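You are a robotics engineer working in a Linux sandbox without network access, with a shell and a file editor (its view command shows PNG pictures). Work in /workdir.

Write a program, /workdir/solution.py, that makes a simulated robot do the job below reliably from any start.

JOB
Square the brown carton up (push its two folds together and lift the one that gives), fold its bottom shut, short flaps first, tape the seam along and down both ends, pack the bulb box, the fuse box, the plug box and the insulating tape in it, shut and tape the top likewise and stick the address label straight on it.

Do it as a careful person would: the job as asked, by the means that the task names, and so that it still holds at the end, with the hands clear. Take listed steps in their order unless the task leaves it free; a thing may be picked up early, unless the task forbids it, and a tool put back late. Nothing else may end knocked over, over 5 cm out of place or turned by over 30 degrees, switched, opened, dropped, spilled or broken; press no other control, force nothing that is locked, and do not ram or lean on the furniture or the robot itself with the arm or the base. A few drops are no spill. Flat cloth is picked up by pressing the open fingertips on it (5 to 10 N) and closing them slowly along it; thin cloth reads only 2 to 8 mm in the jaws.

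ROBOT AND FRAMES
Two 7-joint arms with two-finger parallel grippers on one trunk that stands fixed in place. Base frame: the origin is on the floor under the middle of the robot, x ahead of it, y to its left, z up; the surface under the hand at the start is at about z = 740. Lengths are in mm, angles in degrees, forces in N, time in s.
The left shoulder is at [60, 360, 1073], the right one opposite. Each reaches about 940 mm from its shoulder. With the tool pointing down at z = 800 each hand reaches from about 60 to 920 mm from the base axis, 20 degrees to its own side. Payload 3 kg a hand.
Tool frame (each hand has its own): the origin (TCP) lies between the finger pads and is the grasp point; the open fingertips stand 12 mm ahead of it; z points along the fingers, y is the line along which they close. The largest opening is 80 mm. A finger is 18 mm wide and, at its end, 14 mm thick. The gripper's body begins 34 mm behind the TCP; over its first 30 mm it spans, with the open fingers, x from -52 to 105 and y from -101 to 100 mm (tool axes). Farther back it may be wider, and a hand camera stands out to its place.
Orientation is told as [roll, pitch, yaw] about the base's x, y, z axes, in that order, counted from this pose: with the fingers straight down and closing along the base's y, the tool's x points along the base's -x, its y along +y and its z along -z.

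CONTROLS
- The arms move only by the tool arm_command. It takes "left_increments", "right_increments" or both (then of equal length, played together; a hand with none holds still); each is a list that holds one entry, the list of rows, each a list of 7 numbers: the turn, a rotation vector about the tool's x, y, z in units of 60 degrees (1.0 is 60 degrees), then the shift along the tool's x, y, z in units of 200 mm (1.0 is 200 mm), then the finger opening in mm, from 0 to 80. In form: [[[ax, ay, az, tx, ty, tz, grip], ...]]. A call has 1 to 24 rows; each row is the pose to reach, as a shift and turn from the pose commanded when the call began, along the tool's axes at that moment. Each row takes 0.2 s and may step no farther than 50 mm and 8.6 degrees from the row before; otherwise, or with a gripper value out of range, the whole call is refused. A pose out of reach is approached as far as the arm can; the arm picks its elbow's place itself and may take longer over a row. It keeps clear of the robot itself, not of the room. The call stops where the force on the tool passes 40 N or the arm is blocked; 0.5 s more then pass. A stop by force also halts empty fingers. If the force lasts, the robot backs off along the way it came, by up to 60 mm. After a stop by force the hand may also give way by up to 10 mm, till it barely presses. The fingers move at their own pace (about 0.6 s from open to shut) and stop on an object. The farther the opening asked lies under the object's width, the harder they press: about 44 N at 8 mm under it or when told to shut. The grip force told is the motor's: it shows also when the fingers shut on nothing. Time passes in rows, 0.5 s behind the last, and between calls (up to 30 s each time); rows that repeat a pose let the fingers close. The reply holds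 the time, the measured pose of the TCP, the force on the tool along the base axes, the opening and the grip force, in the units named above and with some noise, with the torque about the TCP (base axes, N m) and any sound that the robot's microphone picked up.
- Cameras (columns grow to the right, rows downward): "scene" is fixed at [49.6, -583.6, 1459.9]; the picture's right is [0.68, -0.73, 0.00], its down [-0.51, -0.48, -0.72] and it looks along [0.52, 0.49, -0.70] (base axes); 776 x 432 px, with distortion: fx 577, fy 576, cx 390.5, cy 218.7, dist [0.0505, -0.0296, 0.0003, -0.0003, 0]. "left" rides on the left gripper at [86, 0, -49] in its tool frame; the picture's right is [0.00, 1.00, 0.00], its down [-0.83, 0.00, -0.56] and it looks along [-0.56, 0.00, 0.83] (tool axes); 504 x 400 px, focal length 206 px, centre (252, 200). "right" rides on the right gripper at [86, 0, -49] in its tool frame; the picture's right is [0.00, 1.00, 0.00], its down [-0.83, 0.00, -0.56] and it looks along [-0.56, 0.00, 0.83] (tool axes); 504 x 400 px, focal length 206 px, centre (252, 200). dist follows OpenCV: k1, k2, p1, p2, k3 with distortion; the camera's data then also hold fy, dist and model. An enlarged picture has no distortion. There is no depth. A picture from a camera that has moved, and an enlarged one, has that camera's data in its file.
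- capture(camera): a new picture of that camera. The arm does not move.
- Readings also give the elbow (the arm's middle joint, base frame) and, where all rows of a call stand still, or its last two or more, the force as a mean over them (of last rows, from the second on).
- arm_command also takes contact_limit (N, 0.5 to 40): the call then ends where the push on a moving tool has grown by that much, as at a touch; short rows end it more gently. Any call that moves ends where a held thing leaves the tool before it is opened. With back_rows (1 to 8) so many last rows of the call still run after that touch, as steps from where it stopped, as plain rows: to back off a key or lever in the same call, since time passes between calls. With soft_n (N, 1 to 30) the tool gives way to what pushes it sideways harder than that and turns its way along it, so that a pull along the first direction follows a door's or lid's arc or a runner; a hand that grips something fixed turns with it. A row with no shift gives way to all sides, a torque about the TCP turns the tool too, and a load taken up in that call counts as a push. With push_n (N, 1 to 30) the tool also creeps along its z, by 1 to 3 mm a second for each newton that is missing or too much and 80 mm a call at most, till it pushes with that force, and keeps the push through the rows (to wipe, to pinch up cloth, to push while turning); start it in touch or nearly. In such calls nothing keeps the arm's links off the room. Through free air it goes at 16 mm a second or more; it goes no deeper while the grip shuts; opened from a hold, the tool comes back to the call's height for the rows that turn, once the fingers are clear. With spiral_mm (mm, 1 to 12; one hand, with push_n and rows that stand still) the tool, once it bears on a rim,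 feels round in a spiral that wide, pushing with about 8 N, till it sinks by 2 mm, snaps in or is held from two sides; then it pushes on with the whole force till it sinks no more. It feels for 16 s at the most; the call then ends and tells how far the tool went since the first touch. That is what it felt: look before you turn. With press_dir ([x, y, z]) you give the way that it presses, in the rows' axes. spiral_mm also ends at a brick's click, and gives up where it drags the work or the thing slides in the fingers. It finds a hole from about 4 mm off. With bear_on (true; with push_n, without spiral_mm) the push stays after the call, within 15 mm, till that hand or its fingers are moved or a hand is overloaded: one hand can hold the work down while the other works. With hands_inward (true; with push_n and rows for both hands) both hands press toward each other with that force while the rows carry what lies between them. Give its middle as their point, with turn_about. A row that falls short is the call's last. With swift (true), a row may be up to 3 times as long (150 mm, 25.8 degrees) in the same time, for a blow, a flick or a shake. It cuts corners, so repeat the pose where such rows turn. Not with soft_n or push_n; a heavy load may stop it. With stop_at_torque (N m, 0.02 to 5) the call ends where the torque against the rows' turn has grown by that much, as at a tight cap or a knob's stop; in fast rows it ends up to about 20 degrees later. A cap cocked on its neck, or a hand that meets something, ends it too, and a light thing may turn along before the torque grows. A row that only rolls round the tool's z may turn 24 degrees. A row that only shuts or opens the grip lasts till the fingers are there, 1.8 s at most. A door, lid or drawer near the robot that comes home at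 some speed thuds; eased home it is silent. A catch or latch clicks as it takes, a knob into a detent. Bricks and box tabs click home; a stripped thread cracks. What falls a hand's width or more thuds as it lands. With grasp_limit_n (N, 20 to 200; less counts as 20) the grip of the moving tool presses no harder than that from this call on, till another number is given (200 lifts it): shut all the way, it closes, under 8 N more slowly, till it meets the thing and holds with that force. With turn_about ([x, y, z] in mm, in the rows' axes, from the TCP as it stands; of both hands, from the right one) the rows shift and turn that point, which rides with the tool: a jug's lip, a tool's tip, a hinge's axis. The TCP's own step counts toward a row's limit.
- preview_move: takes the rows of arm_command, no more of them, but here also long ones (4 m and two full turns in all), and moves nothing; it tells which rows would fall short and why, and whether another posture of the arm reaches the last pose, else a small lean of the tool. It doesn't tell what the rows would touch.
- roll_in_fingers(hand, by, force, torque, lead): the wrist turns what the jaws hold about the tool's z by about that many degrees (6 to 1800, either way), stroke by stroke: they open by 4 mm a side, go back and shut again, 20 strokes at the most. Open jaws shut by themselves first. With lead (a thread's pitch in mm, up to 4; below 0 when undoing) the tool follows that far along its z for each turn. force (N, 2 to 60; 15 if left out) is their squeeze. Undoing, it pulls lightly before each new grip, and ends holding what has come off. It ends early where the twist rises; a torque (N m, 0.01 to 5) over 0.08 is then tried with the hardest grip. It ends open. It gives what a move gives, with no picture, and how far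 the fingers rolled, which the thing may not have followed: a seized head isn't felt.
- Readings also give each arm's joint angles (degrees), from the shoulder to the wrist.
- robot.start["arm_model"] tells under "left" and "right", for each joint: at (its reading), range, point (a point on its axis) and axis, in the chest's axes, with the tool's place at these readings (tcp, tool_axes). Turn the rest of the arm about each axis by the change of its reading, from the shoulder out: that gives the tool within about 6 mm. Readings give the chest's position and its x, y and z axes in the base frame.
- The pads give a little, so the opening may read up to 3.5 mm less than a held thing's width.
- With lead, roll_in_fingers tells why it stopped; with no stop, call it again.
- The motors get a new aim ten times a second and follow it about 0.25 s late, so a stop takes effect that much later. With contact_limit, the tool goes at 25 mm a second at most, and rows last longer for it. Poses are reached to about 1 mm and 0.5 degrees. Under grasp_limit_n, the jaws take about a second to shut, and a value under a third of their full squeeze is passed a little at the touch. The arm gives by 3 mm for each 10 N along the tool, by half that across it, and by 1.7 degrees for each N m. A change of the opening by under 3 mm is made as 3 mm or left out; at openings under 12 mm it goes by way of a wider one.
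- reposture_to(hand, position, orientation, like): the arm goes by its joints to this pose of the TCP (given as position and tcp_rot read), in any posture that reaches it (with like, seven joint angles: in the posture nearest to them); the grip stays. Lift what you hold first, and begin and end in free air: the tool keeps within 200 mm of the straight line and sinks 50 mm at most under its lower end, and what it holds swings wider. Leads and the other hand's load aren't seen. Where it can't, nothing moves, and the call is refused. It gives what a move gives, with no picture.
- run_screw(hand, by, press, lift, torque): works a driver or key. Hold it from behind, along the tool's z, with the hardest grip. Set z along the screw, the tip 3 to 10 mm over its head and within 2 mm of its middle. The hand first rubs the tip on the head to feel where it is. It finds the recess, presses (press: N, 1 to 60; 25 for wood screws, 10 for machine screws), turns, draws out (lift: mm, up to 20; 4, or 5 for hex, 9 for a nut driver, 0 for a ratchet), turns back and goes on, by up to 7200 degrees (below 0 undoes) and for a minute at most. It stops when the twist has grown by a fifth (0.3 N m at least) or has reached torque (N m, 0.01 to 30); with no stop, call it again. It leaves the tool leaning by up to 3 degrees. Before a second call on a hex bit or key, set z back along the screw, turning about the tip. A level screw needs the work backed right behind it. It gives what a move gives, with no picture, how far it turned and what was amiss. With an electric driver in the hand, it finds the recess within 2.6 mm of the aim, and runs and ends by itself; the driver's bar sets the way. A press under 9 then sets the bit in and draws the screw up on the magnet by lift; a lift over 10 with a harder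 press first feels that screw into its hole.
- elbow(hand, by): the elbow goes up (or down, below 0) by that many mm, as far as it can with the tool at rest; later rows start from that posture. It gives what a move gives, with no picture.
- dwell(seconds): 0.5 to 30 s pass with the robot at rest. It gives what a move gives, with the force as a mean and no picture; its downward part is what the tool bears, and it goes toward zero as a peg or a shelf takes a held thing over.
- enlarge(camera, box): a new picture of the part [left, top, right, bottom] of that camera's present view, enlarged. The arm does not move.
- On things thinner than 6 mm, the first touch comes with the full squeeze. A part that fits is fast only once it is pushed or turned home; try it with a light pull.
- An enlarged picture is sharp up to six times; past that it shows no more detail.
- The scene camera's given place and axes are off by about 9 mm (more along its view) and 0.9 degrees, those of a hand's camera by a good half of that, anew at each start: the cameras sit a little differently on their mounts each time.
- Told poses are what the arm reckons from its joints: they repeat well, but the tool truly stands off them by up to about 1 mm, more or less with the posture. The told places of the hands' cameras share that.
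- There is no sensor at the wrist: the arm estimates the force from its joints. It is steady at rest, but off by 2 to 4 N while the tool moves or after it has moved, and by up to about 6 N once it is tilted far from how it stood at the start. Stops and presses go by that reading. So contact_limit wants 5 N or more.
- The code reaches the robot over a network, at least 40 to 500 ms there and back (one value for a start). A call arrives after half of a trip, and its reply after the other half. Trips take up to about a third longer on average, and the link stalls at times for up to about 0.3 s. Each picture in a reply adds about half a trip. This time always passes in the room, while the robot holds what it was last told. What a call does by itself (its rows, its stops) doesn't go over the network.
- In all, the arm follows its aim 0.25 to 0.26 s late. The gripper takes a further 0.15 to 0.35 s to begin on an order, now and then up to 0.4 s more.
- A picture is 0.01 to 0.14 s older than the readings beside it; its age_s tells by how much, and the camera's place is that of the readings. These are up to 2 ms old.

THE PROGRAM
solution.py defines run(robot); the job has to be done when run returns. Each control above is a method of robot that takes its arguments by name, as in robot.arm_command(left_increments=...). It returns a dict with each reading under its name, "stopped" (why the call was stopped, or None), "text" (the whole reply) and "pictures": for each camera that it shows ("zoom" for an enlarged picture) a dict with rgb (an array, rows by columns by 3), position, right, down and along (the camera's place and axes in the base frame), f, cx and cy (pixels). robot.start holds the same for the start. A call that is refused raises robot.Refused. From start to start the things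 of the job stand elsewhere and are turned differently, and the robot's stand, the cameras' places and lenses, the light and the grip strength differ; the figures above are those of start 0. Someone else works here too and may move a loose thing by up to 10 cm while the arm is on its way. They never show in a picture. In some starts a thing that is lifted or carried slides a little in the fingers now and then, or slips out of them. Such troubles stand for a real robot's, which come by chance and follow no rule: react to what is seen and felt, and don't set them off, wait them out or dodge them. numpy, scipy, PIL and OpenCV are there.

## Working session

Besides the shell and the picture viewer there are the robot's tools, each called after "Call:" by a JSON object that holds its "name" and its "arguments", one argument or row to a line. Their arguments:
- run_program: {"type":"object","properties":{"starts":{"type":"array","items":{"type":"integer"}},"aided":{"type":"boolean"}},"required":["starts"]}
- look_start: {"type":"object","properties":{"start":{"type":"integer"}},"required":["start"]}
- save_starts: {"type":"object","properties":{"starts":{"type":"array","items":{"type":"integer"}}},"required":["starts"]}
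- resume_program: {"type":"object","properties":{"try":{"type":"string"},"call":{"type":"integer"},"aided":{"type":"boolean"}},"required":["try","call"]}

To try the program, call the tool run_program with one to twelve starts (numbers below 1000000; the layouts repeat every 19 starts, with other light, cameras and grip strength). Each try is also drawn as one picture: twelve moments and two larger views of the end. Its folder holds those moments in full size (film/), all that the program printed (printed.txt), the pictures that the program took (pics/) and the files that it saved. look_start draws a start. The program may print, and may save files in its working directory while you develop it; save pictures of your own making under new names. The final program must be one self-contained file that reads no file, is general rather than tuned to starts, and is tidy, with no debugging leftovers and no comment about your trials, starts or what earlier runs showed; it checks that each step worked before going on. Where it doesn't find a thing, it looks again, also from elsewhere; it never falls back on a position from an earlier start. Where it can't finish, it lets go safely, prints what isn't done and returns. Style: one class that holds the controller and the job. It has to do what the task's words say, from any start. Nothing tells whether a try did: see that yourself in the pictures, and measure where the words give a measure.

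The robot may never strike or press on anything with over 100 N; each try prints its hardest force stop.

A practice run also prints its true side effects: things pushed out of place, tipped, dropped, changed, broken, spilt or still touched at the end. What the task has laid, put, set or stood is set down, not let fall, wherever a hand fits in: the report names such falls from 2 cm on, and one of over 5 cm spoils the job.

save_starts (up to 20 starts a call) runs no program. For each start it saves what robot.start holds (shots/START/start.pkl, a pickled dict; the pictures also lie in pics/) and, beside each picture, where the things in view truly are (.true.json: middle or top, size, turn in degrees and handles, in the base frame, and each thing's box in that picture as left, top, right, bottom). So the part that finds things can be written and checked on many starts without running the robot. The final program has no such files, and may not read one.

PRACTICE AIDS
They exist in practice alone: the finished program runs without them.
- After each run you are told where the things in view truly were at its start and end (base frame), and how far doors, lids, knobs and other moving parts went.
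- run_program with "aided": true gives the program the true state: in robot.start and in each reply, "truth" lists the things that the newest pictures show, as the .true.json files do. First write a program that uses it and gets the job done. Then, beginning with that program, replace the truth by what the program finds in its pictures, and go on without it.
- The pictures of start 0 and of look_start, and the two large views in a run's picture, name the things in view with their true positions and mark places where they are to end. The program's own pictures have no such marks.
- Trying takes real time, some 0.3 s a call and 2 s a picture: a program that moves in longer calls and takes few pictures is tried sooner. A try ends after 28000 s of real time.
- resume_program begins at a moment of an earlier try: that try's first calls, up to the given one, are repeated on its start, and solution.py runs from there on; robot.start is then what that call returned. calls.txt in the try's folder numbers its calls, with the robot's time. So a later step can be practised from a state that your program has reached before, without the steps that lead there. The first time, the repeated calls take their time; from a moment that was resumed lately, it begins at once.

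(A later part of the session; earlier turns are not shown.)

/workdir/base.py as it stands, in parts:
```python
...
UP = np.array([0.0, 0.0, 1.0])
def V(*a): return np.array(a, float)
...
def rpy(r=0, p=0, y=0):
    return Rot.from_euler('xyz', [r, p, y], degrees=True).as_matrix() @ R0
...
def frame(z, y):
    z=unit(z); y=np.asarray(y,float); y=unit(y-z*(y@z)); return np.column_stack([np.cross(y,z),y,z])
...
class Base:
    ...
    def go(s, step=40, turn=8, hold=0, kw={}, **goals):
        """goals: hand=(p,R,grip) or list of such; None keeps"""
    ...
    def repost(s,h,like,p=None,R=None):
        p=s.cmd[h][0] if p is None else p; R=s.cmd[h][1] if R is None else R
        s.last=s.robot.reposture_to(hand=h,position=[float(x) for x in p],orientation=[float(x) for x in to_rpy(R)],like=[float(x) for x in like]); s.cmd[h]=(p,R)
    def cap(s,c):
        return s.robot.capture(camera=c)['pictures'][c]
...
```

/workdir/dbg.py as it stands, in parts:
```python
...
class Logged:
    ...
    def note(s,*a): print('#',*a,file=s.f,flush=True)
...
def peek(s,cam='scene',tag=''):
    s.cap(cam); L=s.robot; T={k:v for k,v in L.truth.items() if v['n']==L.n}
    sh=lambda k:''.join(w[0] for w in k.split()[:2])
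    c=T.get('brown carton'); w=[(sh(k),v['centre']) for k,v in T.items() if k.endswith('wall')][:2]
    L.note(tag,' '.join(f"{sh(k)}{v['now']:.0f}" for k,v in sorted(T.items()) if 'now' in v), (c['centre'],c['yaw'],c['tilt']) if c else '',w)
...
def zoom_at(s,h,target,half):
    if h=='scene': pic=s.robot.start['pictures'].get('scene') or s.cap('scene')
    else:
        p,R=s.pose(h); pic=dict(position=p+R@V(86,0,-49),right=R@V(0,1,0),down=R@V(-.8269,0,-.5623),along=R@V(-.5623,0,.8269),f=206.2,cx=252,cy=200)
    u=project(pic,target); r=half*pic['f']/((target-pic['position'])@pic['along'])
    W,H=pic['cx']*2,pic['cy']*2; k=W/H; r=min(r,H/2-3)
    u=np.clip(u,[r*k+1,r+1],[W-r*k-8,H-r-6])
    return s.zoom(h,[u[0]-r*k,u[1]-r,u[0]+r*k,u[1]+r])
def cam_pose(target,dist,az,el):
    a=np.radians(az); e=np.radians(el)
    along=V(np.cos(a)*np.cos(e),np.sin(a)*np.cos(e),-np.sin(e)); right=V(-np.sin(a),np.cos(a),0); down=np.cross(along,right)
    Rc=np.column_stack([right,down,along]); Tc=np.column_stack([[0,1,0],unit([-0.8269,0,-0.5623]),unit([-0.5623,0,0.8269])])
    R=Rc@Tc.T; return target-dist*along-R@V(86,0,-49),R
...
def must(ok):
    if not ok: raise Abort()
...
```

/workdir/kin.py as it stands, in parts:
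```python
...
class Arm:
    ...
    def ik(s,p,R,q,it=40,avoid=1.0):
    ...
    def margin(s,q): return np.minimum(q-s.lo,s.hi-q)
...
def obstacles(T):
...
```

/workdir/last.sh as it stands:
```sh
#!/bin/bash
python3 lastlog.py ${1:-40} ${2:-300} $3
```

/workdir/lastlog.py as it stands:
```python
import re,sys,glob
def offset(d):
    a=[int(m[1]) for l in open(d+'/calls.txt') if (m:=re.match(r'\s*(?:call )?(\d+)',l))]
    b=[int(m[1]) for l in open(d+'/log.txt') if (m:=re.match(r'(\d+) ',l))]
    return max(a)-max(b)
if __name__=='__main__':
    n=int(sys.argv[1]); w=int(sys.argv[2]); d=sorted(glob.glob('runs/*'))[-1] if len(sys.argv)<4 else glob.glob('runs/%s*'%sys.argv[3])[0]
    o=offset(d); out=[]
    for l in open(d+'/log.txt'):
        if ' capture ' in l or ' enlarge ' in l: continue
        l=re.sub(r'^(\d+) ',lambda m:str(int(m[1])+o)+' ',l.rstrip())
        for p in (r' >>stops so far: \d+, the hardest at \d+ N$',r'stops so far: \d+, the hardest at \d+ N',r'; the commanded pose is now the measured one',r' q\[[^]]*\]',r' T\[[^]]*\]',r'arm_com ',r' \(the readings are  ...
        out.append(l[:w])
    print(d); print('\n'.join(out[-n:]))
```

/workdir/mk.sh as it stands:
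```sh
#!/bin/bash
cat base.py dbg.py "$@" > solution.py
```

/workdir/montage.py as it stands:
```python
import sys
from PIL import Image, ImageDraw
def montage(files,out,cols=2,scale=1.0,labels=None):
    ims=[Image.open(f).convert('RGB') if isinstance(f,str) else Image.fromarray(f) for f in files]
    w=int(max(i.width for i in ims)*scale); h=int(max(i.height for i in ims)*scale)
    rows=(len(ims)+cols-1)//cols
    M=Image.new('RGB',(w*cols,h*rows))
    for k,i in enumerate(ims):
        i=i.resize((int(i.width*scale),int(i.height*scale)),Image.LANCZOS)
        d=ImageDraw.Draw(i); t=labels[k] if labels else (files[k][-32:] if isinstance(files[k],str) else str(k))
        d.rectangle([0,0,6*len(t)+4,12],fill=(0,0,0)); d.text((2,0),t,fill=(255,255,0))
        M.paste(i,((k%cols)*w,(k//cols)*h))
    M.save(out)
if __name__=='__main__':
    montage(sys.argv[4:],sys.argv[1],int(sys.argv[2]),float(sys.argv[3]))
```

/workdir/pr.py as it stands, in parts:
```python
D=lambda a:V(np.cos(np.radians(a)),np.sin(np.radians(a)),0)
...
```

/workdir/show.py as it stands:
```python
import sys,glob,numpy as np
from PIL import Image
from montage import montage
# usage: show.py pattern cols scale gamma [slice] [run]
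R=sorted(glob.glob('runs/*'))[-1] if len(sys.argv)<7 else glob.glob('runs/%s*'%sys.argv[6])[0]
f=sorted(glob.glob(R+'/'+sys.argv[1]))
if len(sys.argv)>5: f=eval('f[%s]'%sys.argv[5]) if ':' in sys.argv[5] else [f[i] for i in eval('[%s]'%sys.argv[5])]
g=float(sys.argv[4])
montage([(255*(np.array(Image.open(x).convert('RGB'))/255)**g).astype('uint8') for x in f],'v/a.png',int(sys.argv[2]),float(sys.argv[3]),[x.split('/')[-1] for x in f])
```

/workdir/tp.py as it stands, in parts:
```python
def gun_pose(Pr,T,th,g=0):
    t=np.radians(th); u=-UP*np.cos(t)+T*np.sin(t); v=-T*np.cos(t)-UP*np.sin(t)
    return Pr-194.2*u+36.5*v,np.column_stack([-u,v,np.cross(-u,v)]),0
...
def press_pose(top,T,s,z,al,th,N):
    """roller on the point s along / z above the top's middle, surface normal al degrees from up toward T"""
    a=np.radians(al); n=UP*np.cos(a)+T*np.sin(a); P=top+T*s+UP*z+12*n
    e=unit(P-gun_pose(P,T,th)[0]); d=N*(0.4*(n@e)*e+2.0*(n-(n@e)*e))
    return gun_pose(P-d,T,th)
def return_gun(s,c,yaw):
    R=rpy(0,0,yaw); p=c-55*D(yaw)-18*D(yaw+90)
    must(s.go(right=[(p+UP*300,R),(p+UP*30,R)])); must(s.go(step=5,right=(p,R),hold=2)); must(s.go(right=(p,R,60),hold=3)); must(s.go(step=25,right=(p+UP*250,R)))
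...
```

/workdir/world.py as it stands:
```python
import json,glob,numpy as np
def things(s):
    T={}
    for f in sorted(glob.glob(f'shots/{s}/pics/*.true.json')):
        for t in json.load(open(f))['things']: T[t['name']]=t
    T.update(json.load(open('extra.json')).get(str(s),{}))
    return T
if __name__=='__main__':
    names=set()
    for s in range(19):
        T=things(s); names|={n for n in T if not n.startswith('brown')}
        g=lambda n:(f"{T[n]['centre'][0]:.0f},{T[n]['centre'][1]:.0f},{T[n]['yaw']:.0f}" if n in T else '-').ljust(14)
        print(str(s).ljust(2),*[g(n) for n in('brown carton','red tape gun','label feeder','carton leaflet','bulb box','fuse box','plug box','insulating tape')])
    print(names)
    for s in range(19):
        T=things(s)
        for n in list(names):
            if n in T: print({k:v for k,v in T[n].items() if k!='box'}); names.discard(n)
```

Call:
{"name": "resume_program", "arguments": {
  "try": "048_start15",
  "call": 267,
  "aided": true
}}

```text
start 15: the program crashed; ended at 890 s after 60 calls; force stops 0; side effects: tape gun is still touched; picture: runs/049_start15/film.png
truly, at the start (base frame, mm): brown carton middle [427.0, -180.0, 742.0], turned -83.0 degrees; bulb box middle [330.0, 7.0, 760.0], turned -36.0 degrees; brown carton inside top [383.0, -186.0, 818.0], turned -83.0 degrees; fuse box middle [395.0, 105.0, 752.0], turned -99.0 degrees; plug box middle [560.0, 116.0, 760.0], turned -168.0 degrees; insulating tape middle [430.0, 17.0, 749.0], turned 88.0 degrees; address label middle [575.0, -6.0, 815.0], turned -111.0 degrees; label feeder middle [599.0, -15.0, 777.0], turned -111.0 degrees; brown carton back top flap middle [533.0, -319.0, 751.0], turned to 0.0 degrees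 (shut 90.0, open 0.0); brown carton back wall middle [445.0, -329.0, 751.0], turned to 178.0 degrees (shut 90.0, open 0.0); box file middle [813.0, 65.0, 890.0], turned -88.0 degrees; brown carton right top flap middle [533.0, -354.0, 744.0], turned to -0.0 degrees (shut 90.0, open 0.0); brown carton right wall middle [449.0, -364.0, 744.0], turned to 2.0 degrees (shut 90.0, open 0.0); brown carton back bottom flap middle [356.0, -340.0, 751.0], turned to 0.0 degrees (shut 90.0, open 0.0); brown carton right bottom flap middle [364.0, -374.0, 744.0], turned to -0.0 degrees (shut 90.0, open 0.0); brown carton front top flap middle [515.0, -170.0, 742.0], turned to 0.0 degrees (shut 90.0, open 0.0)
truly, at the end (base frame, mm): address label middle [575.0, -6.0, 815.0], turned -111.0 degrees; red tape gun middle [295.0, -297.0, 1103.0], turned -171.0 degrees; label feeder middle [599.0, -15.0, 777.0], turned -111.0 degrees; brown carton front top flap middle [474.0, -208.0, 843.0], turned to 90.3 degrees (shut 90.0, open 0.0); brown carton left wall middle [377.0, -273.0, 792.0], turned to 88.5 degrees (shut 90.0, open 0.0); brown carton back top flap middle [497.0, -282.0, 843.0], turned to 90.3 degrees (shut 90.0, open 0.0); brown carton right top flap middle [557.0, -227.0, 839.0], turned to 90.7 degrees (shut 90.0, open 0.0); box file middle [813.0, 65.0, 890.0], turned -88.0 degrees; brown carton back wall middle [507.0, -319.0, 792.0], turned to 91.5 degrees (shut 90.0, open 0.0)
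truly, parts that move: brown carton back top flap turns from 90 (shut) to 0 (open) degrees: 0 at the start, -51.9 to 90.4 on the way, 90.3 at the end; brown carton back wall turns from 90 (shut) to 0 (open) degrees: 178 at the start, 91.5 to 178 on the way, 91.5 at the end; brown carton right top flap turns from 90 (shut) to 0 (open) degrees: -0 at the start, -0 to 149.7 on the way, 90.7 at the end; brown carton right wall turns from 90 (shut) to 0 (open) degrees: 2 at the start, 2 to 88.5 on the way, 88.5 at the end; brown carton back bottom flap turns from 90 (shut) to 0 (open) degrees: 0 at the start, 0 to 90.3 on the way, 90.1 at the end; brown carton right bottom flap turns from 90 (shut) to 0 (open) degrees: -0 at the start, -0 to 90 on the way, 89.8 at the end; brown carton front top flap turns from 90 (shut) to 0 (open) degrees: 0 at the start, -51.1 to 90.3 on the way, 90.3 at the end; brown carton left top flap turns from 90 (shut) to 0 (open) degrees: -1.2 at the start, -1.2 to 148.3 on the way, 89.9 at the end
Traceback (most recent call last):
  File "solution.py", line 151, in run
    try: main(s,L)
         ~~~~^^^^^
  File "solution.py", line 287, in main
    s.repost('right',[-25,20,-10,110,0,70,-40],V(470,-560,1100),rpy(0,0,11))
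    ~~~~~~~~^^^^^^^^^^^^^^^^^^^^^^^^^^^^^^^^^^^^^^^^^^^^^^^^^^^^^^^^^^^^^^^^
  File "solution.py", line 68, in repost
    s.last=s.robot.reposture_to(hand=h,position=[float(x) for x in p],orientation=[float(x) for x in to_rpy(R)],like=[float(x) for x in like]); s.cmd[h]=(p,R)
           ~~~~~~~~~~~~~~~~~~~~^^^^^^^^^^^^^^^^^^^^^^^^^^^^^^^^^^^^^^^^^^^^^^^^^^^^^^^^^^^^^^^^^^^^^^^^^^^^^^^^^^^^^^^^^^^^^^^^^^^^^^^^^^^^^^^
  File "solution.py", line 101, in call
    try: r=fn(**kw)
           ~~^^^^^^
Refused: it found no way there; nothing moved
```

```bash
cd /workdir && ./last.sh 44 200
```

```text
runs/049_start15
283 t800.9   |r [500.0 -559.4 1000.1] [0.4 -0.3 11.0] F[1.2 0.7 -0.2] w80.1 g0
# {'name': 'red tape gun', 'centre': [538.0, -574.0, 769.0], 'size': [307.0, 125.0, 58.0], 'yaw': 11.0, 'tilt': 0, 'foot_top_z': [740.0, 798.0], 'handles': [[450.0, -609.0, 769.0]], 'n': 18}
285 t803.8   |r [488.7 -601.7 829.1] [-0.2 0.0 11.0] F[-0.3 -0.1 1.8] w60.1 g0
286 t805.2   |r [488.6 -601.7 767.9] [-0.1 0.0 11.0] F[0.0 -1.8 1.4] w60.1 g0
287 t807.6   |r [488.4 -601.6 767.9] [0.0 0.2 11.1] F[0.1 -0.3 2.7] w22.1 g33
288 t811.0   |r [487.7 -602.0 1098.7] [-0.1 0.3 11.0] F[-0.2 0.1 -2.8] w22.1 g33
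289 t813.0   |r [519.5 -480.2 1150.1] [44.9 -0.2 11.2] F[-1.9 -0.5 -4.6] w22.1 g33
290 repostu t816.6 {'hand': 'right', 'position': [671.7006653677487, -194.97370748835846, 1144.4798257591274], 'orientation': [-90.0, 85.0, -165.00000000000003], 'like': [-48.0, 55.0, 70.0, 85.0, 38.0
291 t819.8   |l [438.8 -259.4 948.3] [-0.1 -28.0 -38.9] F[-0.2 -0.2 -0.4] w79.8 g0
292 t823.2   |l [438.6 -259.9 861.9] [-0.3 -28.3 -39.1] F[-0.5 0.2 9.5] w79.3 g0
# held bt87 bw92 lw88  [('lw', [377.0, -274.0, 792.0]), ('bw', [507.0, -319.0, 792.0])]
294 t826.5   |r [676.7 -194.5 976.4] [-90.0 81.9 -164.9] F[-1.7 0.7 -4.9] w22.1 g33
295 t829.5   |r [655.0 -201.0 981.0] [-90.8 83.7 -165.7] F[4.8 1.9 -4.6] w22.4 g33 >>heard: rip / 
296 t832.5   |r [653.9 -200.3 1027.3] [-89.5 83.6 -164.3] F[4.8 0.6 -5.2] w22.4 g33 >>heard: snap, rip, rip / 
297 t835.0   |r [654.5 -200.1 1045.6] [-89.6 82.1 -164.5] F[-0.7 -0.3 -3.8] w22.1 g33
298 t837.4   |r [575.4 -221.0 1055.9] [91.0 79.3 16.2] F[-0.9 0.3 1.6] w22.1 g33 >>heard: rip / 
299 t839.0   |r [573.8 -221.1 1055.4] [90.5 78.9 15.8] F[-0.3 0.9 14.3] w22.1 g33
300 t841.4   |r [537.2 -230.9 1055.0] [90.4 78.2 15.7] F[1.5 0.8 15.7] w22.1 g33 >>heard: rip / 
301 t843.5   |l [438.6 -258.9 878.3] [-0.1 -28.0 -38.9] F[0.2 0.7 -1.3] w79.8 g0
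# released bt90 bw92 lw88  [('lw', [376.0, -274.0, 792.0]), ('bw', [506.0, -319.0, 792.0])]
303 t845.3   |l [446.4 -102.2 918.7] [0.2 -28.1 -65.2] F[0.8 0.1 -0.8] w79.8 g0
304 t848.1   |r [452.3 -254.1 1050.7] [90.2 68.7 15.1] F[1.2 -0.4 9.5] w22.1 g32 >>heard: rip, rip / 
305 t851.4   |r [354.2 -280.3 1032.7] [89.8 54.5 14.9] F[-0.1 0.1 1.5] w22.4 g33 >>heard: rip, rip / 
306 t854.4   |r [262.4 -305.2 1002.6] [90.0 39.4 15.1] F[-0.8 -2.3 1.3] w22.4 g33 >>heard: rip, rip / 
307 t856.1   |l [542.8 -231.7 908.2] [-0.3 -27.9 -85.0] F[-0.7 0.7 -0.8] w79.8 g0
308 t859.0   |l [543.5 -231.2 859.1] [0.0 -28.2 -85.0] F[-2.0 2.7 8.0] w79.8 g0
# held bt90 bw92 ft90 lw88  [('lw', [376.0, -274.0, 792.0]), ('bw', [506.0, -319.0, 792.0])]
310 t860.6   |r [257.8 -306.5 1004.7] [90.2 39.9 15.3] F[-0.9 0.3 -1.8] w22.1 g33
311 t862.6   |r [240.1 -311.0 1003.6] [89.9 40.2 15.0] F[-0.5 0.3 -3.6] w22.1 g33
312 t864.6   |r [224.9 -315.0 1004.3] [90.0 40.2 15.0] F[-2.1 0.9 -5.6] w22.1 g33
313 t866.4   |r [228.6 -314.4 988.8] [89.9 40.2 15.0] F[-0.9 -1.7 -4.0] w22.1 g33
314 t868.3   |r [242.4 -309.9 984.7] [90.0 41.0 15.2] F[-3.9 -1.2 -5.3] w22.1 g33 >>heard: rip / 
315 t869.9   |r [252.3 -308.2 984.8] [90.0 41.6 15.2] F[-6.2 -2.5 -4.4] w22.9 g33 >>heard: rip / 
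316 t872.9   |r [252.2 -308.4 936.7] [90.0 41.4 15.2] F[-6.3 -0.1 -3.8] w22.9 g33 >>heard: rip, snap, rip / 
# end bt90 bw92 ft90 lw88  [('lw', [378.0, -273.0, 792.0]), ('bw', [507.0, -319.0, 792.0])]
318 t874.8   |r [219.1 -316.6 938.5] [89.9 40.2 15.0] F[-0.1 0.9 -5.2] w22.9 g32
319 t876.4   |r [217.6 -317.2 958.0] [90.2 49.9 15.3] F[-0.5 -0.2 -5.6] w22.9 g33
320 t878.2   |r [239.7 -311.5 977.6] [89.9 64.7 14.9] F[-2.1 -0.9 -5.9] w22.9 g33
321 t880.0   |r [258.2 -306.2 983.6] [90.9 77.9 15.7] F[-2.5 -1.0 -4.8] w22.1 g33 >>heard: snap / 
322 t881.7   |r [273.7 -302.2 980.0] [131.2 89.9 56.2] F[-1.5 0.6 -5.1] w22.1 g33
323 t884.0   |r [278.6 -300.7 1158.3] [-44.8 90.0 -119.6] F[-1.5 0.0 -4.0] w22.1 g33
324 t886.5   |l [543.5 -231.3 985.3] [-0.3 -28.0 -84.8] F[1.1 1.1 -2.2] w79.8 g0
325 t889.5   |l [450.0 59.9 1100.2] [-0.1 -0.2 0.4] F[0.4 1.6 -1.1] w79.8 g0
326 reposture_to EXC it found no way there; nothing moved
```

View /workdir/runs/049_start15/film.png

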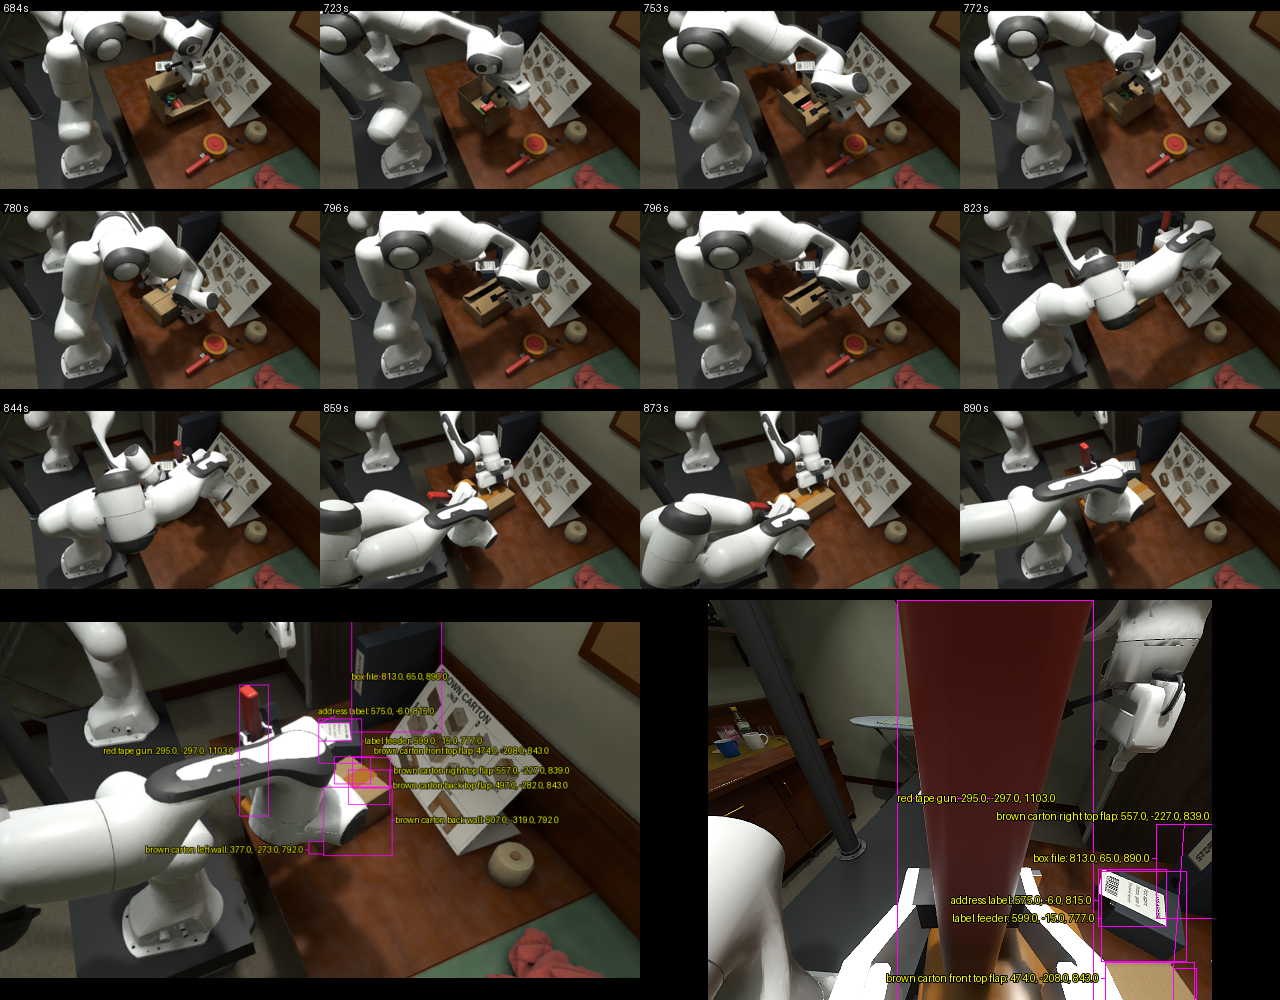

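```bash
cd /workdir && cat > e3.py <<'E'
def main(s,L):
    s.grip={'left':80,'right':0}; a=15; T=-D(a); top=V(485,-245,844.2)
    p,R=s.cmd['right']; must(s.go(step=25,right=[(p+V(100,-100,50),R)])); must(s.go(step=25,right=[(p+V(200,-300,50),R)]))
    peek(s,'scene','off');zoom_at(s,'scene',top,140)
    p,R=cam_pose(top-T*113-UP*30,190,-118,48)
    must(s.go(left=[(p+UP*80,R),(p,R)])); zoom_at(s,'left',top-T*90-UP*20,110)
    p,R=cam_pose(top+T*113-UP*30,200,-25,42)
    must(s.go(left=[(p+UP*100,R),(p,R)])); zoom_at(s,'left',top+T*90-UP*20,110)
E
./mk.sh pr.py tp.py pk.py e3.py && PAR="035:104 039:120 040:131 041:153 042:158 043:170 044:183 046:203 047:242 048:267" python3 dry.py 049 325 2>/dev/null | cut -c1-220
```

```text
dry ok 9 calls 12 s
```

Call:
{"name": "resume_program", "arguments": {
  "try": "049_start15",
  "call": 325,
  "aided": true
}}

```text
start 15: the program ran to its end; ended at 900 s after 9 calls; force stops 0; side effects: tape gun is still touched; picture: runs/050_start15/film.png
truly, at the start (base frame, mm): brown carton middle [427.0, -180.0, 742.0], turned -83.0 degrees; bulb box middle [330.0, 7.0, 760.0], turned -36.0 degrees; brown carton inside top [383.0, -186.0, 818.0], turned -83.0 degrees; fuse box middle [395.0, 105.0, 752.0], turned -99.0 degrees; plug box middle [560.0, 116.0, 760.0], turned -168.0 degrees; insulating tape middle [430.0, 17.0, 749.0], turned 88.0 degrees; address label middle [575.0, -6.0, 815.0], turned -111.0 degrees; label feeder middle [599.0, -15.0, 777.0], turned -111.0 degrees; brown carton back top flap middle [533.0, -319.0, 751.0], turned to 0.0 degrees (shut 90.0, open 0.0); brown carton back wall middle [445.0, -329.0, 751.0], turned to 178.0 degrees (shut 90.0, open 0.0); box file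 middle [813.0, 65.0, 890.0], turned -88.0 degrees; brown carton right top flap middle [533.0, -354.0, 744.0], turned to -0.0 degrees (shut 90.0, open 0.0); brown carton right wall middle [449.0, -364.0, 744.0], turned to 2.0 degrees (shut 90.0, open 0.0); brown carton back bottom flap middle [356.0, -340.0, 751.0], turned to 0.0 degrees (shut 90.0, open 0.0); brown carton right bottom flap middle [364.0, -374.0, 744.0], turned to -0.0 degrees (shut 90.0, open 0.0); brown carton front top flap middle [515.0, -170.0, 742.0], turned to 0.0 degrees (shut 90.0, open 0.0)
truly, at the end (base frame, mm): brown carton middle [465.0, -171.0, 792.0], turned 15.0 degrees; fuse box middle [492.0, -270.0, 795.0], turned 105.0 degrees; plug box middle [474.0, -203.0, 763.0], turned 15.0 degrees; insulating tape middle [475.0, -205.0, 793.0], turned -17.0 degrees; address label middle [575.0, -6.0, 815.0], turned -111.0 degrees; red tape gun middle [496.0, -596.0, 1153.0], turned 160.0 degrees; brown carton left top flap middle [414.0, -263.0, 839.0], turned to 90.6 degrees (shut 90.0, open 0.0); brown carton left wall middle [378.0, -274.0, 792.0], turned to 88.5 degrees (shut 90.0, open 0.0); brown carton front top flap middle [474.0, -208.0, 843.0], turned to 90.3 degrees (shut 90.0, open 0.0); brown carton back top flap middle [498.0, -282.0, 843.0], turned to 90.3 degrees (shut 90.0, open 0.0); brown carton left bottom flap middle [414.0, -263.0, 745.0], turned to 89.7 degrees (shut 90.0, open 0.0); brown carton back wall middle [507.0, -319.0, 792.0], turned to 91.5 degrees (shut 90.0, open 0.0); brown carton front bottom flap middle [474.0, -208.0, 742.0], turned to 90.0 degrees (shut 90.0, open 0.0); brown carton right top flap middle [557.0, -227.0, 839.0], turned to 90.8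 degrees (shut 90.0, open 0.0); brown carton right bottom flap middle [557.0, -227.0, 745.0], turned to 89.7 degrees (shut 90.0, open 0.0); brown carton right wall middle [594.0, -217.0, 792.0], turned to 88.5 degrees (shut 90.0, open 0.0)
truly, parts that move: brown carton back top flap turns from 90 (shut) to 0 (open) degrees: 0 at the start, -4.5 to 90.4 on the way, 90.3 at the end; brown carton back wall turns from 90 (shut) to 0 (open) degrees: 178 at the start, 91.5 to 178 on the way, 91.5 at the end; brown carton right top flap turns from 90 (shut) to 0 (open) degrees: -0 at the start, -0 to 90.9 on the way, 90.8 at the end; brown carton right wall turns from 90 (shut) to 0 (open) degrees: 2 at the start, 2 to 88.5 on the way, 88.5 at the end; brown carton back bottom flap turns from 90 (shut) to 0 (open) degrees: 0 at the start, 0 to 90 on the way, 90 at the end; brown carton right bottom flap turns from 90 (shut) to 0 (open) degrees: -0 at the start, -0 to 89.9 on the way, 89.7 at the end; brown carton front top flap turns from 90 (shut) to 0 (open) degrees: 0 at the start, -4.9 to 90.4 on the way, 90.3 at the end; brown carton left top flap turns from 90 (shut) to 0 (open) degrees: 90.1 at the start, 89.9 to 90.6 on the way, 90.6 at the end
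```

```bash
cd /workdir && python3 show.py 'pics/*zoom.png' 3 1.0 0.7 -3:
```

```text
(no output)
```

View /workdir/v/a.png

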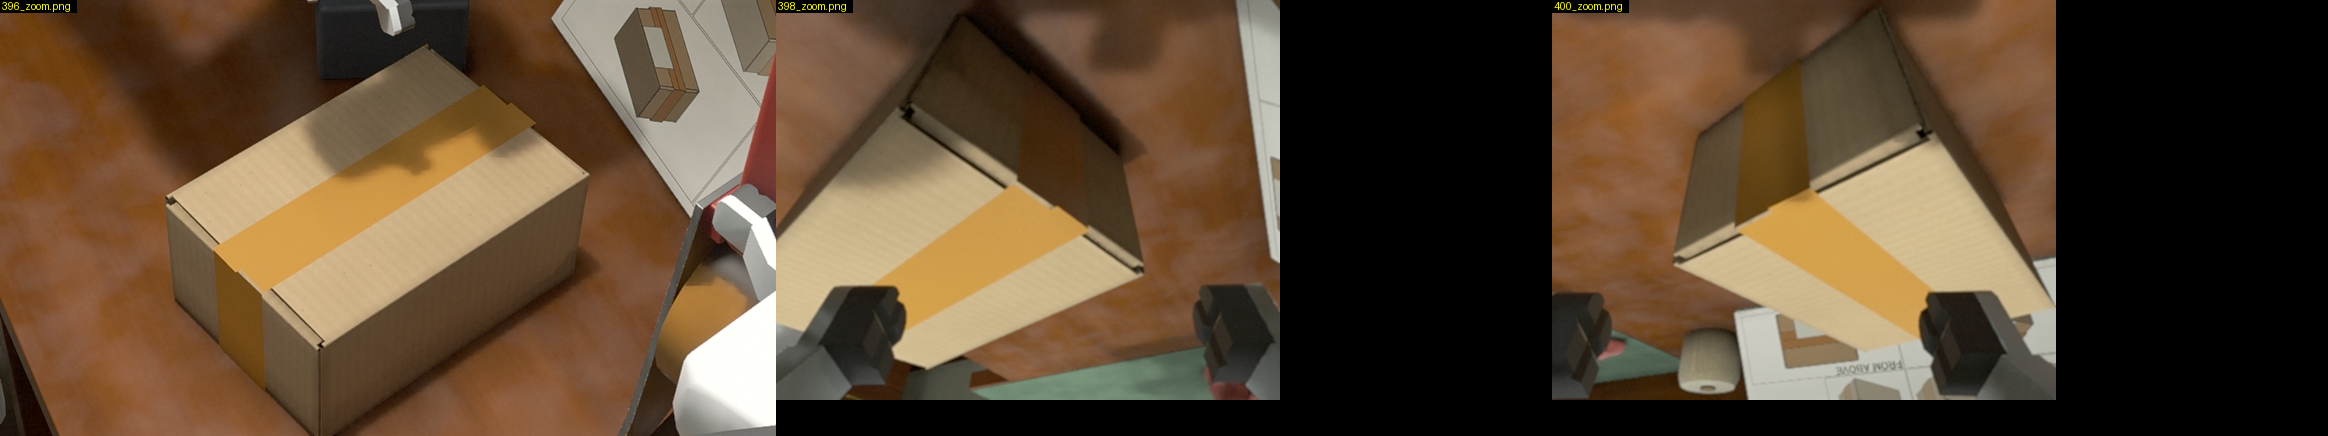

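```bash
cd /workdir && cat > e3.py <<'E'
def main(s,L):
    s.grip={'left':80,'right':0}; a=15; T=-D(a); top=V(485,-245,844.2)
    G=lambda x,z,th:gun_pose(top+T*x+UP*z,T,th); Q=lambda *r:press_pose(top,T,*r); th=8
    must(s.go(step=3,right=Q(-113.5,-55,-90,th,8),hold=3))
    for z in range(-51,-7,4): must(s.go(step=4,right=Q(-113.5,z,-90,th,8),hold=1)); L.note(z)
E
./mk.sh pr.py tp.py pk.py e3.py
```

```text
(no output)
```

Call:
{"name": "resume_program", "arguments": {
  "try": "049_start15",
  "call": 294,
  "aided": true
}}

```text
start 15: the program ran to its end; ended at 849 s after 14 calls; force stops 0; side effects: parcel back top is still touched; parcel front top is still touched; tape gun is still touched; picture: runs/051_start15/film.png
truly, at the start (base frame, mm): brown carton middle [427.0, -180.0, 742.0], turned -83.0 degrees; bulb box middle [330.0, 7.0, 760.0], turned -36.0 degrees; brown carton inside top [383.0, -186.0, 818.0], turned -83.0 degrees; fuse box middle [395.0, 105.0, 752.0], turned -99.0 degrees; plug box middle [560.0, 116.0, 760.0], turned -168.0 degrees; insulating tape middle [430.0, 17.0, 749.0], turned 88.0 degrees; address label middle [575.0, -6.0, 815.0], turned -111.0 degrees; label feeder middle [599.0, -15.0, 777.0], turned -111.0 degrees; brown carton back top flap middle [533.0, -319.0, 751.0], turned to 0.0 degrees (shut 90.0, open 0.0); brown carton back wall middle [445.0, -329.0, 751.0], turned to 178.0 degrees (shut 90.0, open 0.0); box file middle [813.0, 65.0, 890.0], turned -88.0 degrees; brown carton right top flap middle [533.0, -354.0, 744.0], turned to -0.0 degrees (shut 90.0, open 0.0); brown carton right wall middle [449.0, -364.0, 744.0], turned to 2.0 degrees (shut 90.0, open 0.0); brown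 carton back bottom flap middle [356.0, -340.0, 751.0], turned to 0.0 degrees (shut 90.0, open 0.0); brown carton right bottom flap middle [364.0, -374.0, 744.0], turned to -0.0 degrees (shut 90.0, open 0.0); brown carton front top flap middle [515.0, -170.0, 742.0], turned to 0.0 degrees (shut 90.0, open 0.0)
truly, at the end (base frame, mm): brown carton middle [464.0, -171.0, 792.0], turned 15.0 degrees; fuse box middle [491.0, -270.0, 795.0], turned 105.0 degrees; plug box middle [473.0, -203.0, 763.0], turned 15.0 degrees; insulating tape middle [474.0, -205.0, 793.0], turned -17.0 degrees; address label middle [575.0, -6.0, 815.0], turned -111.0 degrees; brown carton left top flap middle [414.0, -263.0, 839.0], turned to 89.9 degrees (shut 90.0, open 0.0); brown carton back top flap middle [497.0, -282.0, 844.0], turned to 87.8 degrees (shut 90.0, open 0.0); brown carton front top flap middle [473.0, -208.0, 844.0], turned to 88.4 degrees (shut 90.0, open 0.0); red tape gun middle [666.0, -196.0, 968.0], turned -165.0 degrees; brown carton left wall middle [377.0, -274.0, 792.0], turned to 88.5 degrees (shut 90.0, open 0.0); brown carton back wall middle [507.0, -319.0, 792.0], turned to 91.5 degrees (shut 90.0, open 0.0); brown carton left bottom flap middle [414.0, -263.0, 745.0], turned to 89.7 degrees (shut 90.0, open 0.0); brown carton right top flap middle [557.0, -227.0, 839.0], turned to 90.8 degrees (shut 90.0, open 0.0); brown carton front bottom flap middle [473.0, -208.0, 742.0], turned to 90.0 degrees (shut 90.0, open 0.0); brown carton right bottom flap middle [557.0, -227.0, 745.0], turned to 89.7 degrees (shut 90.0, open 0.0); brown carton right wall middle [593.0, -216.0, 792.0], turned to 88.5 degrees (shut 90.0, open 0.0)
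truly, parts that move: brown carton back top flap turns from 90 (shut) to 0 (open) degrees: 0 at the start, -4.5 to 87.8 on the way, 87.8 at the end; brown carton back wall turns from 90 (shut) to 0 (open) degrees: 178 at the start, 91.5 to 178 on the way, 91.5 at the end; brown carton right top flap turns from 90 (shut) to 0 (open) degrees: -0 at the start, -0 to 90.9 on the way, 90.8 at the end; brown carton right wall turns from 90 (shut) to 0 (open) degrees: 2 at the start, 2 to 88.5 on the way, 88.5 at the end; brown carton back bottom flap turns from 90 (shut) to 0 (open) degrees: 0 at the start, 0 to 0 on the way, 0 at the end; brown carton right bottom flap turns from 90 (shut) to 0 (open) degrees: -0 at the start, -0 to 89.9 on the way, 89.7 at the end; brown carton front top flap turns from 90 (shut) to 0 (open) degrees: 0 at the start, -4.9 to 88.4 on the way, 88.4 at the end; brown carton left top flap turns from 90 (shut) to 0 (open) degrees: 90.1 at the start, 89.9 to 90.1 on the way, 89.9 at the end
```

```bash
cd /workdir && ./last.sh 30 200
```

```text
runs/051_start15
295 t829.2   |r [663.6 -197.5 1073.7] [-91.2 83.9 -166.3] F[-2.1 1.2 -4.2] w22.1 g33
296 t834.6   |r [656.7 -198.5 1003.5] [-92.5 84.0 -167.1] F[3.6 0.7 -4.4] w22.1 g33 >>heard: rip, rip / 
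297 t837.4   |r [654.3 -199.5 980.5] [-90.3 83.6 -165.3] F[3.7 2.0 -3.8] w22.4 g33 >>heard: rip, snap, rip / 
298 t838.5   |r [653.6 -199.5 983.8] [-89.8 83.7 -164.8] F[3.8 2.1 -4.9] w22.4 g33
# -51
299 t839.5   |r [653.8 -199.6 987.8] [-90.3 83.6 -165.3] F[3.4 1.7 -5.1] w22.4 g33 >>heard: snap, rip / 
# -47
300 t840.5   |r [653.8 -199.4 991.7] [-90.4 83.6 -165.4] F[3.5 2.1 -5.9] w22.4 g32
# -43
301 t841.5   |r [653.7 -199.2 996.5] [-90.5 83.6 -165.4] F[4.5 1.1 -5.2] w22.4 g33
# -39
302 t842.6   |r [653.4 -198.9 1000.3] [-90.4 83.6 -165.4] F[3.9 1.5 -5.4] w22.4 g33 >>heard: rip / 
# -35
303 t843.6   |r [653.4 -199.3 1003.9] [-91.4 83.5 -166.3] F[4.3 2.2 -5.5] w22.4 g34
# -31
304 t844.6   |r [653.5 -199.3 1007.6] [-91.6 83.5 -166.4] F[4.5 1.0 -6.7] w22.4 g33
# -27
305 t845.7   |r [653.4 -199.6 1012.7] [-91.5 83.5 -166.3] F[4.4 0.8 -5.8] w22.4 g33
# -23
306 t846.7   |r [653.6 -199.6 1016.7] [-92.0 83.4 -166.9] F[3.8 1.6 -7.0] w22.4 g33
# -19
307 t847.7   |r [653.4 -199.7 1020.4] [-91.6 83.5 -166.5] F[3.2 0.3 -6.5] w22.4 g33 >>heard: rip / 
# -15
308 t849.0   |r [653.6 -199.0 1023.9] [-91.0 83.4 -165.8] F[2.5 2.3 -6.1] w22.4 g33
# -11
```

```bash
cd /workdir; ls runs/045_start15/pics | tail; python3 show.py 'pics/*zoom.png' 3 1.0 0.8 : 045
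```

```text
238_zoom.json
238_zoom.png
240_zoom.json
240_zoom.png
242_zoom.json
242_zoom.png
```

View /workdir/v/a.png

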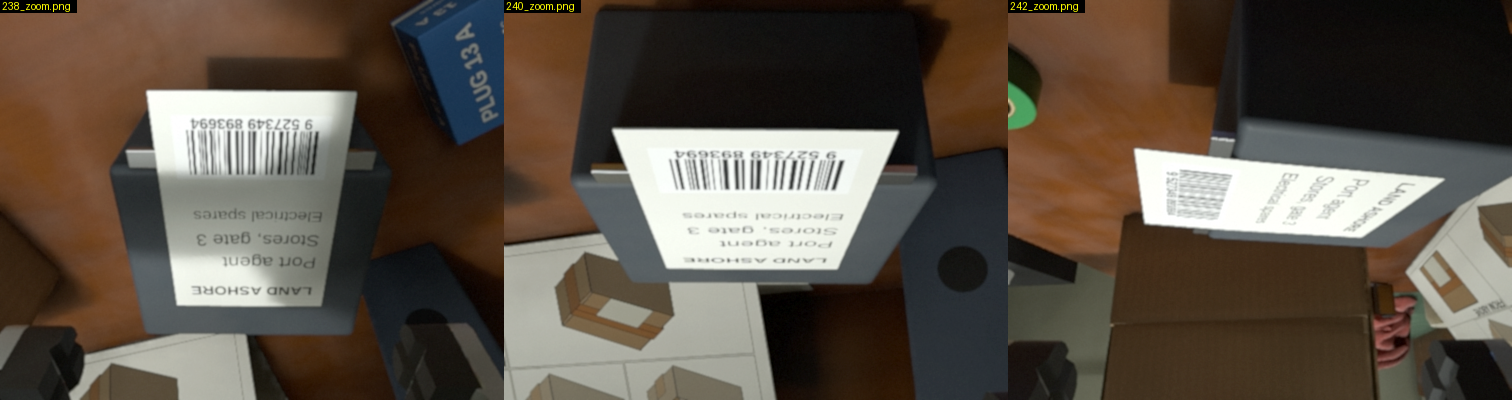

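```bash
cd /workdir && cat > k5.py <<'E'
from kin import *
D=lambda a:V(np.cos(np.radians(a)),np.sin(np.radians(a)),0)
O=obstacles({k:v for k,v in things(15).items() if k in('label feeder','box file','carton leaflet')})
rng=np.random.default_rng(0)
def lp(P,az,p,k):
    z=D(az)*np.cos(np.radians(p))-UP*np.sin(np.radians(p)); y=D(az)*np.sin(np.radians(p))+UP*np.cos(np.radians(p))
    return P,frame(z,y*k)
for nm,P,az in(('pick',V(575,-6,815)-45*D(-21),-21),('pick2',V(575,-6,815)-45*D(11),11),('put',V(486,-245,860)-45*D(15)+37*D(105),15)):
  for h in('left','right'):
    for p in(40,55):
      for k in(1,-1):
        p_,R=lp(P,az,p,k); best=[]
        for i in range(12):
            q0=ARM[h].at+rng.normal(size=7)*V(30,20,30,20,60,30,80)*(i>0); q,e=ARM[h].ik(p_,R,np.clip(q0,ARM[h].lo+5,ARM[h].hi-5),it=60)
            if e<1: best.append((np.abs(q-ARM[h].at)[:6].sum(),q.round().astype(int),round(ARM[h].margin(q).min())))
        best.sort(key=lambda b:b[0]); print(nm,h,p,k,'cam side',R[:,0].round(1),*(best[0][1:] if best else ['none']))
E
python3 k5.py; python3 -c "
from kin import *
print(ARM['left'].lo,ARM['left'].hi,ARM['right'].lo,ARM['right'].hi)"
```

```text
pick left 40 1 cam side [ 0.4  0.9 -0. ] [   1   34   35  126 -144   33   50] 20
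pick left 40 -1 cam side [-0.4 -0.9  0. ] [   5   33   30  126 -144   32 -127] 20
pick left 55 1 cam side [ 0.4  0.9 -0. ] [  18   31   13  120 -118   12   31] 45
pick left 55 -1 cam side [-0.4 -0.9  0. ] [ 50  34  -4 133  34 -22  80] 11
pick right 40 1 cam side [ 0.4  0.9 -0. ] [  40   33    7  118  -88   48 -129] 56
pick right 40 -1 cam side [-0.4 -0.9  0. ] [ 38  33   8 118 -89  49  51] 56
pick right 55 1 cam side [ 0.4  0.9 -0. ] [  30   32   13  118  -76   38 -144] 56
pick right 55 -1 cam side [-0.4 -0.9  0. ] [ 25  32  17 118 -78  40  37] 56
pick2 left 40 1 cam side [-0.2  1.   0. ] [  28   33   18  121 -102   47   51] 53
pick2 left 40 -1 cam side [ 0.2 -1.   0. ] [  43   31    2  120  -97   40 -128] 54
pick2 left 55 1 cam side [-0.2  1.   0. ] [ 36  30   4 120 -80  29  33] 54
pick2 left 55 -1 cam side [ 0.2 -1.   0. ] [  27   31   14  120  -84   33 -147] 54
pick2 right 40 1 cam side [-0.2  1.   0. ] [  37   28    0  125 -133   28 -116] 31
pick2 right 40 -1 cam side [ 0.2 -1.   0. ] [  12   31   26  127 -132   36   54] 32
pick2 right 55 1 cam side [-0.2  1.   0. ] [  -1   34   35  124 -110   28 -154] 50
pick2 right 55 -1 cam side [ 0.2 -1.   0. ] [  14   30   19  123 -109   20   31] 51
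put left 40 1 cam side [-0.3  1.   0. ] [ 66  41   1  96 -65  58  36] 58
put left 40 -1 cam side [ 0.3 -1.   0. ] [  55   42   15   95  -73   63 -142] 57
put left 55 1 cam side [-0.3  1.   0. ] [ 57  39   8  96 -54  51  26] 60
put left 55 -1 cam side [ 0.3 -1.   0. ] [  63   39    0   97  -49   48 -156] 53
put right 40 1 cam side [-0.3  1.   0. ] none
put right 40 -1 cam side [ 0.3 -1.   0. ] [ -47  -71  109  163  158   41 -170] 6
put right 55 1 cam side [-0.3  1.   0. ] [-60 -38 101 157 135  23  -3] 17
put right 55 -1 cam side [ 0.3 -1.   0. ] [ -56  -48  101  158  132   30 -173] 16
[-164.  -99. -164.    6. -164.  -33. -209.] [164.  99. 164. 174. 164. 179. 119.] [-164.  -99. -164.    6. -164.  -33. -209.] [164.  99. 164. 174. 164. 179. 119.]
```

```bash
cd /workdir && cat runs/050_start15/calls.txt | tail -12 | cut -c1-150; cat > lb.py <<'E'
def label_pose(tip,az,p,k=1,g=0):
    z=D(az)*np.cos(np.radians(p))-UP*np.sin(np.radians(p)); y=D(az)*np.sin(np.radians(p))+UP*np.cos(np.radians(p))
    return tip-12*z,frame(z,y*k),g
E
cat > e3.py <<'E'
def main(s,L):
    s.grip={'left':80,'right':0}; a=15; T=-D(a); top=V(485,-245,844.2)
    must(s.go(right=[(V(480,-600,1150),rpy(45,20,11)),(V(470,-600,1100),rpy(0,0,11))]))
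    s.repost('right',[-25,0,-10,130,0,60,-40])
    return_gun(s,V(517,-577,769),11); s.cap('right'); L.note(L.truth['red tape gun'])
    az=-21; E=V(575,-6,815)-57*D(az); p=38
    P=lambda u,w,g:label_pose(E+D(az)*u+UP*w,az,p,1,g)
    must(s.go(left=(V(400,50,1050),rpy(0,0,-21))))
    s.repost('left',[5,25,30,126,-140,33,50],*P(-40,110,30)[:2])
    must(s.go(step=15,left=[P(-35,3,30)])); must(s.go(step=5,left=[P(14,0,30)],hold=1))
    pc,Rc=cam_pose(E+D(az)*20,190,75,35); must(s.go(right=[(V(480,-300,1050),rpy(0,0,30)),(pc+UP*60,Rc),(pc,Rc)])); zoom_at(s,'right',E+D(az)*30,75)
    must(s.go(left=P(14,0,0),hold=5)); zoom_at(s,'right',E+D(az)*30,75)
    must(s.go(step=4,left=P(14,15,0),hold=2)); zoom_at(s,'right',E+D(az)*30,75)
    must(s.go(step=5,left=P(0,50,0),hold=2)); zoom_at(s,'right',E+D(az)*30+UP*20,90)
    must(s.go(step=5,left=P(-20,110,0),hold=2)); zoom_at(s,'right',E+D(az)*10+UP*50,110); zoom_at(s,'left',P(20,80,0)[0],90)
    peek(s); L.note(L.truth['address label'])
E
./mk.sh pr.py tp.py pk.py lb.py e3.py && PAR="035:104 039:120 040:131 041:153 042:158 043:170 044:183 046:203 047:242 048:267 049:325" python3 dry.py 050 327 all 2>/dev/null | cut -c1-220
```

```text
323 882.2 s arm_command
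324 885.2 s arm_command
325 887.6 s arm_command
326 890.3 s arm_command
327 892.9 s arm_command
328 893.0 s capture
329 893.2 s capture
330 893.4 s enlarge
331 895.5 s arm_command
332 895.6 s enlarge
333 899.3 s arm_command
334 899.5 s enlarge
1 gap 425 | r [ 470. -600. 1100.] [ 0. -0. 11.] err 0 marg 36(j1) clear (291, 'roll') q[-128   47  113  126  -43   80   -8]
2 reposture 5.165186241040514e-08 [-22. -14.  -8. 129.  -2.  64. -40.]
3 gap 403 | r [ 466. -605.  799.] [ 0.  0. 11.] err 0 marg 32(j4) clear (1, 'handle') q[-23  20  -7 141   7  19 -47]
4 gap 399 | r [ 466. -605.  769.] [ 0.  0. 11.] err 0 marg 33(j4) clear (-16, 'handle') q[-24  25  -5 140   8  15 -48]
5 gap 399 | r [ 466. -605.  769.] [ 0.  0. 11.] err 0 marg 34(j4) clear (9, 'roll') q[-24  25  -5 140   8  15 -48]
6 gap 402 | r [ 466. -605. 1019.] [ 0.  0. 11.] err 0 marg 31(j4) clear (15, 'handle') q[-21  -9 -10 137  -2  52 -41]
8 gap 357 | l [ 400.   50. 1050.] [ -0.  -0. -21.] err 0 marg 37(j4) clear (218, 'box file') q[  2 -17  39 137  13  58  11]
9 reposture 1.5014903266264794e-07 [   2.    6.   35.  139. -136.   21.   55.]
10 gap 391 | l [480.  30. 825.] [  52.    0. -111.] err 0 marg 17(j5) clear (4, 'fuse box') q[   1   26   37  137 -147   38   58]
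11 gap 394 | l [526.  13. 822.] [  52.    0. -111.] err 0 marg 17(j5) clear (4, 'fuse box') q[   0   32   36  129 -146   36   52]
12 gap 23 | r [525. -49. 909.] [  0. -21.  75.] err 0 marg 29(j4) clear (81, 'label feeder') q[ 15  13  18 134  29  21 -69]
14 gap 23 | l [526.  13. 822.] [  52.    0. -111.] err 0 marg 18(j5) clear (5, 'insulating tape') q[  -1   33   37  129 -146   36   52]
16 gap 14 | l [526.  13. 837.] [  52.    0. -111.] err 0 marg 19(j5) clear (9, 'insulating tape') q[  -2   31   38  129 -144   35   51]
18 gap 3 | l [513.  18. 872.] [  52.    0. -111.] err 0 marg 20(j5) clear (20, 'label feeder') q[  -6   24   42  133 -141   32   50]
20 gap 2 | l [494.  25. 932.] [  52.    0. -111.] err 0 marg 24(j5) clear (56, 'label feeder') q[ -10   11   47  136 -134   23   49]
dry ok 23 calls 38 s
```

```bash
cd /workdir && sed -i 's/pc,Rc=cam_pose(E+D(az)\*20,190,75,35)/pc,Rc=cam_pose(E+D(az)*20,330,95,30)/; s/(V(480,-300,1050),rpy(0,0,30))/(V(480,-400,1050),rpy(0,0,30))/' e3.py && ./mk.sh pr.py tp.py pk.py lb.py e3.py && PAR="035:104 039:120 040:131 041:153 042:158 043:170 044:183 046:203 047:242 048:267 049:325" python3 dry.py 050 328 all 2>/dev/null | cut -c1-220 | tail -7
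```

```text
11 gap 394 | l [526.  13. 822.] [  52.    0. -111.] err 0 marg 17(j5) clear (4, 'fuse box') q[   0   32   36  129 -146   36   52]
12 gap 166 | r [ 557. -179.  973.] [ -0. -26.  95.] err 0 marg 30(j4) clear (171, 'label feeder') q[  13    4    1  131   36   47 -106]
14 gap 166 | l [526.  13. 822.] [  52.    0. -111.] err 0 marg 18(j5) clear (5, 'insulating tape') q[  -1   33   37  129 -146   36   52]
16 gap 163 | l [526.  13. 837.] [  52.    0. -111.] err 0 marg 19(j5) clear (9, 'insulating tape') q[  -2   31   38  129 -144   35   51]
18 gap 156 | l [513.  18. 872.] [  52.    0. -111.] err 0 marg 20(j5) clear (20, 'label feeder') q[  -6   24   42  133 -141   32   50]
20 gap 151 | l [494.  25. 932.] [  52.    0. -111.] err 0 marg 24(j5) clear (56, 'label feeder') q[ -10   11   47  136 -134   23   49]
dry ok 23 calls 38 s
```

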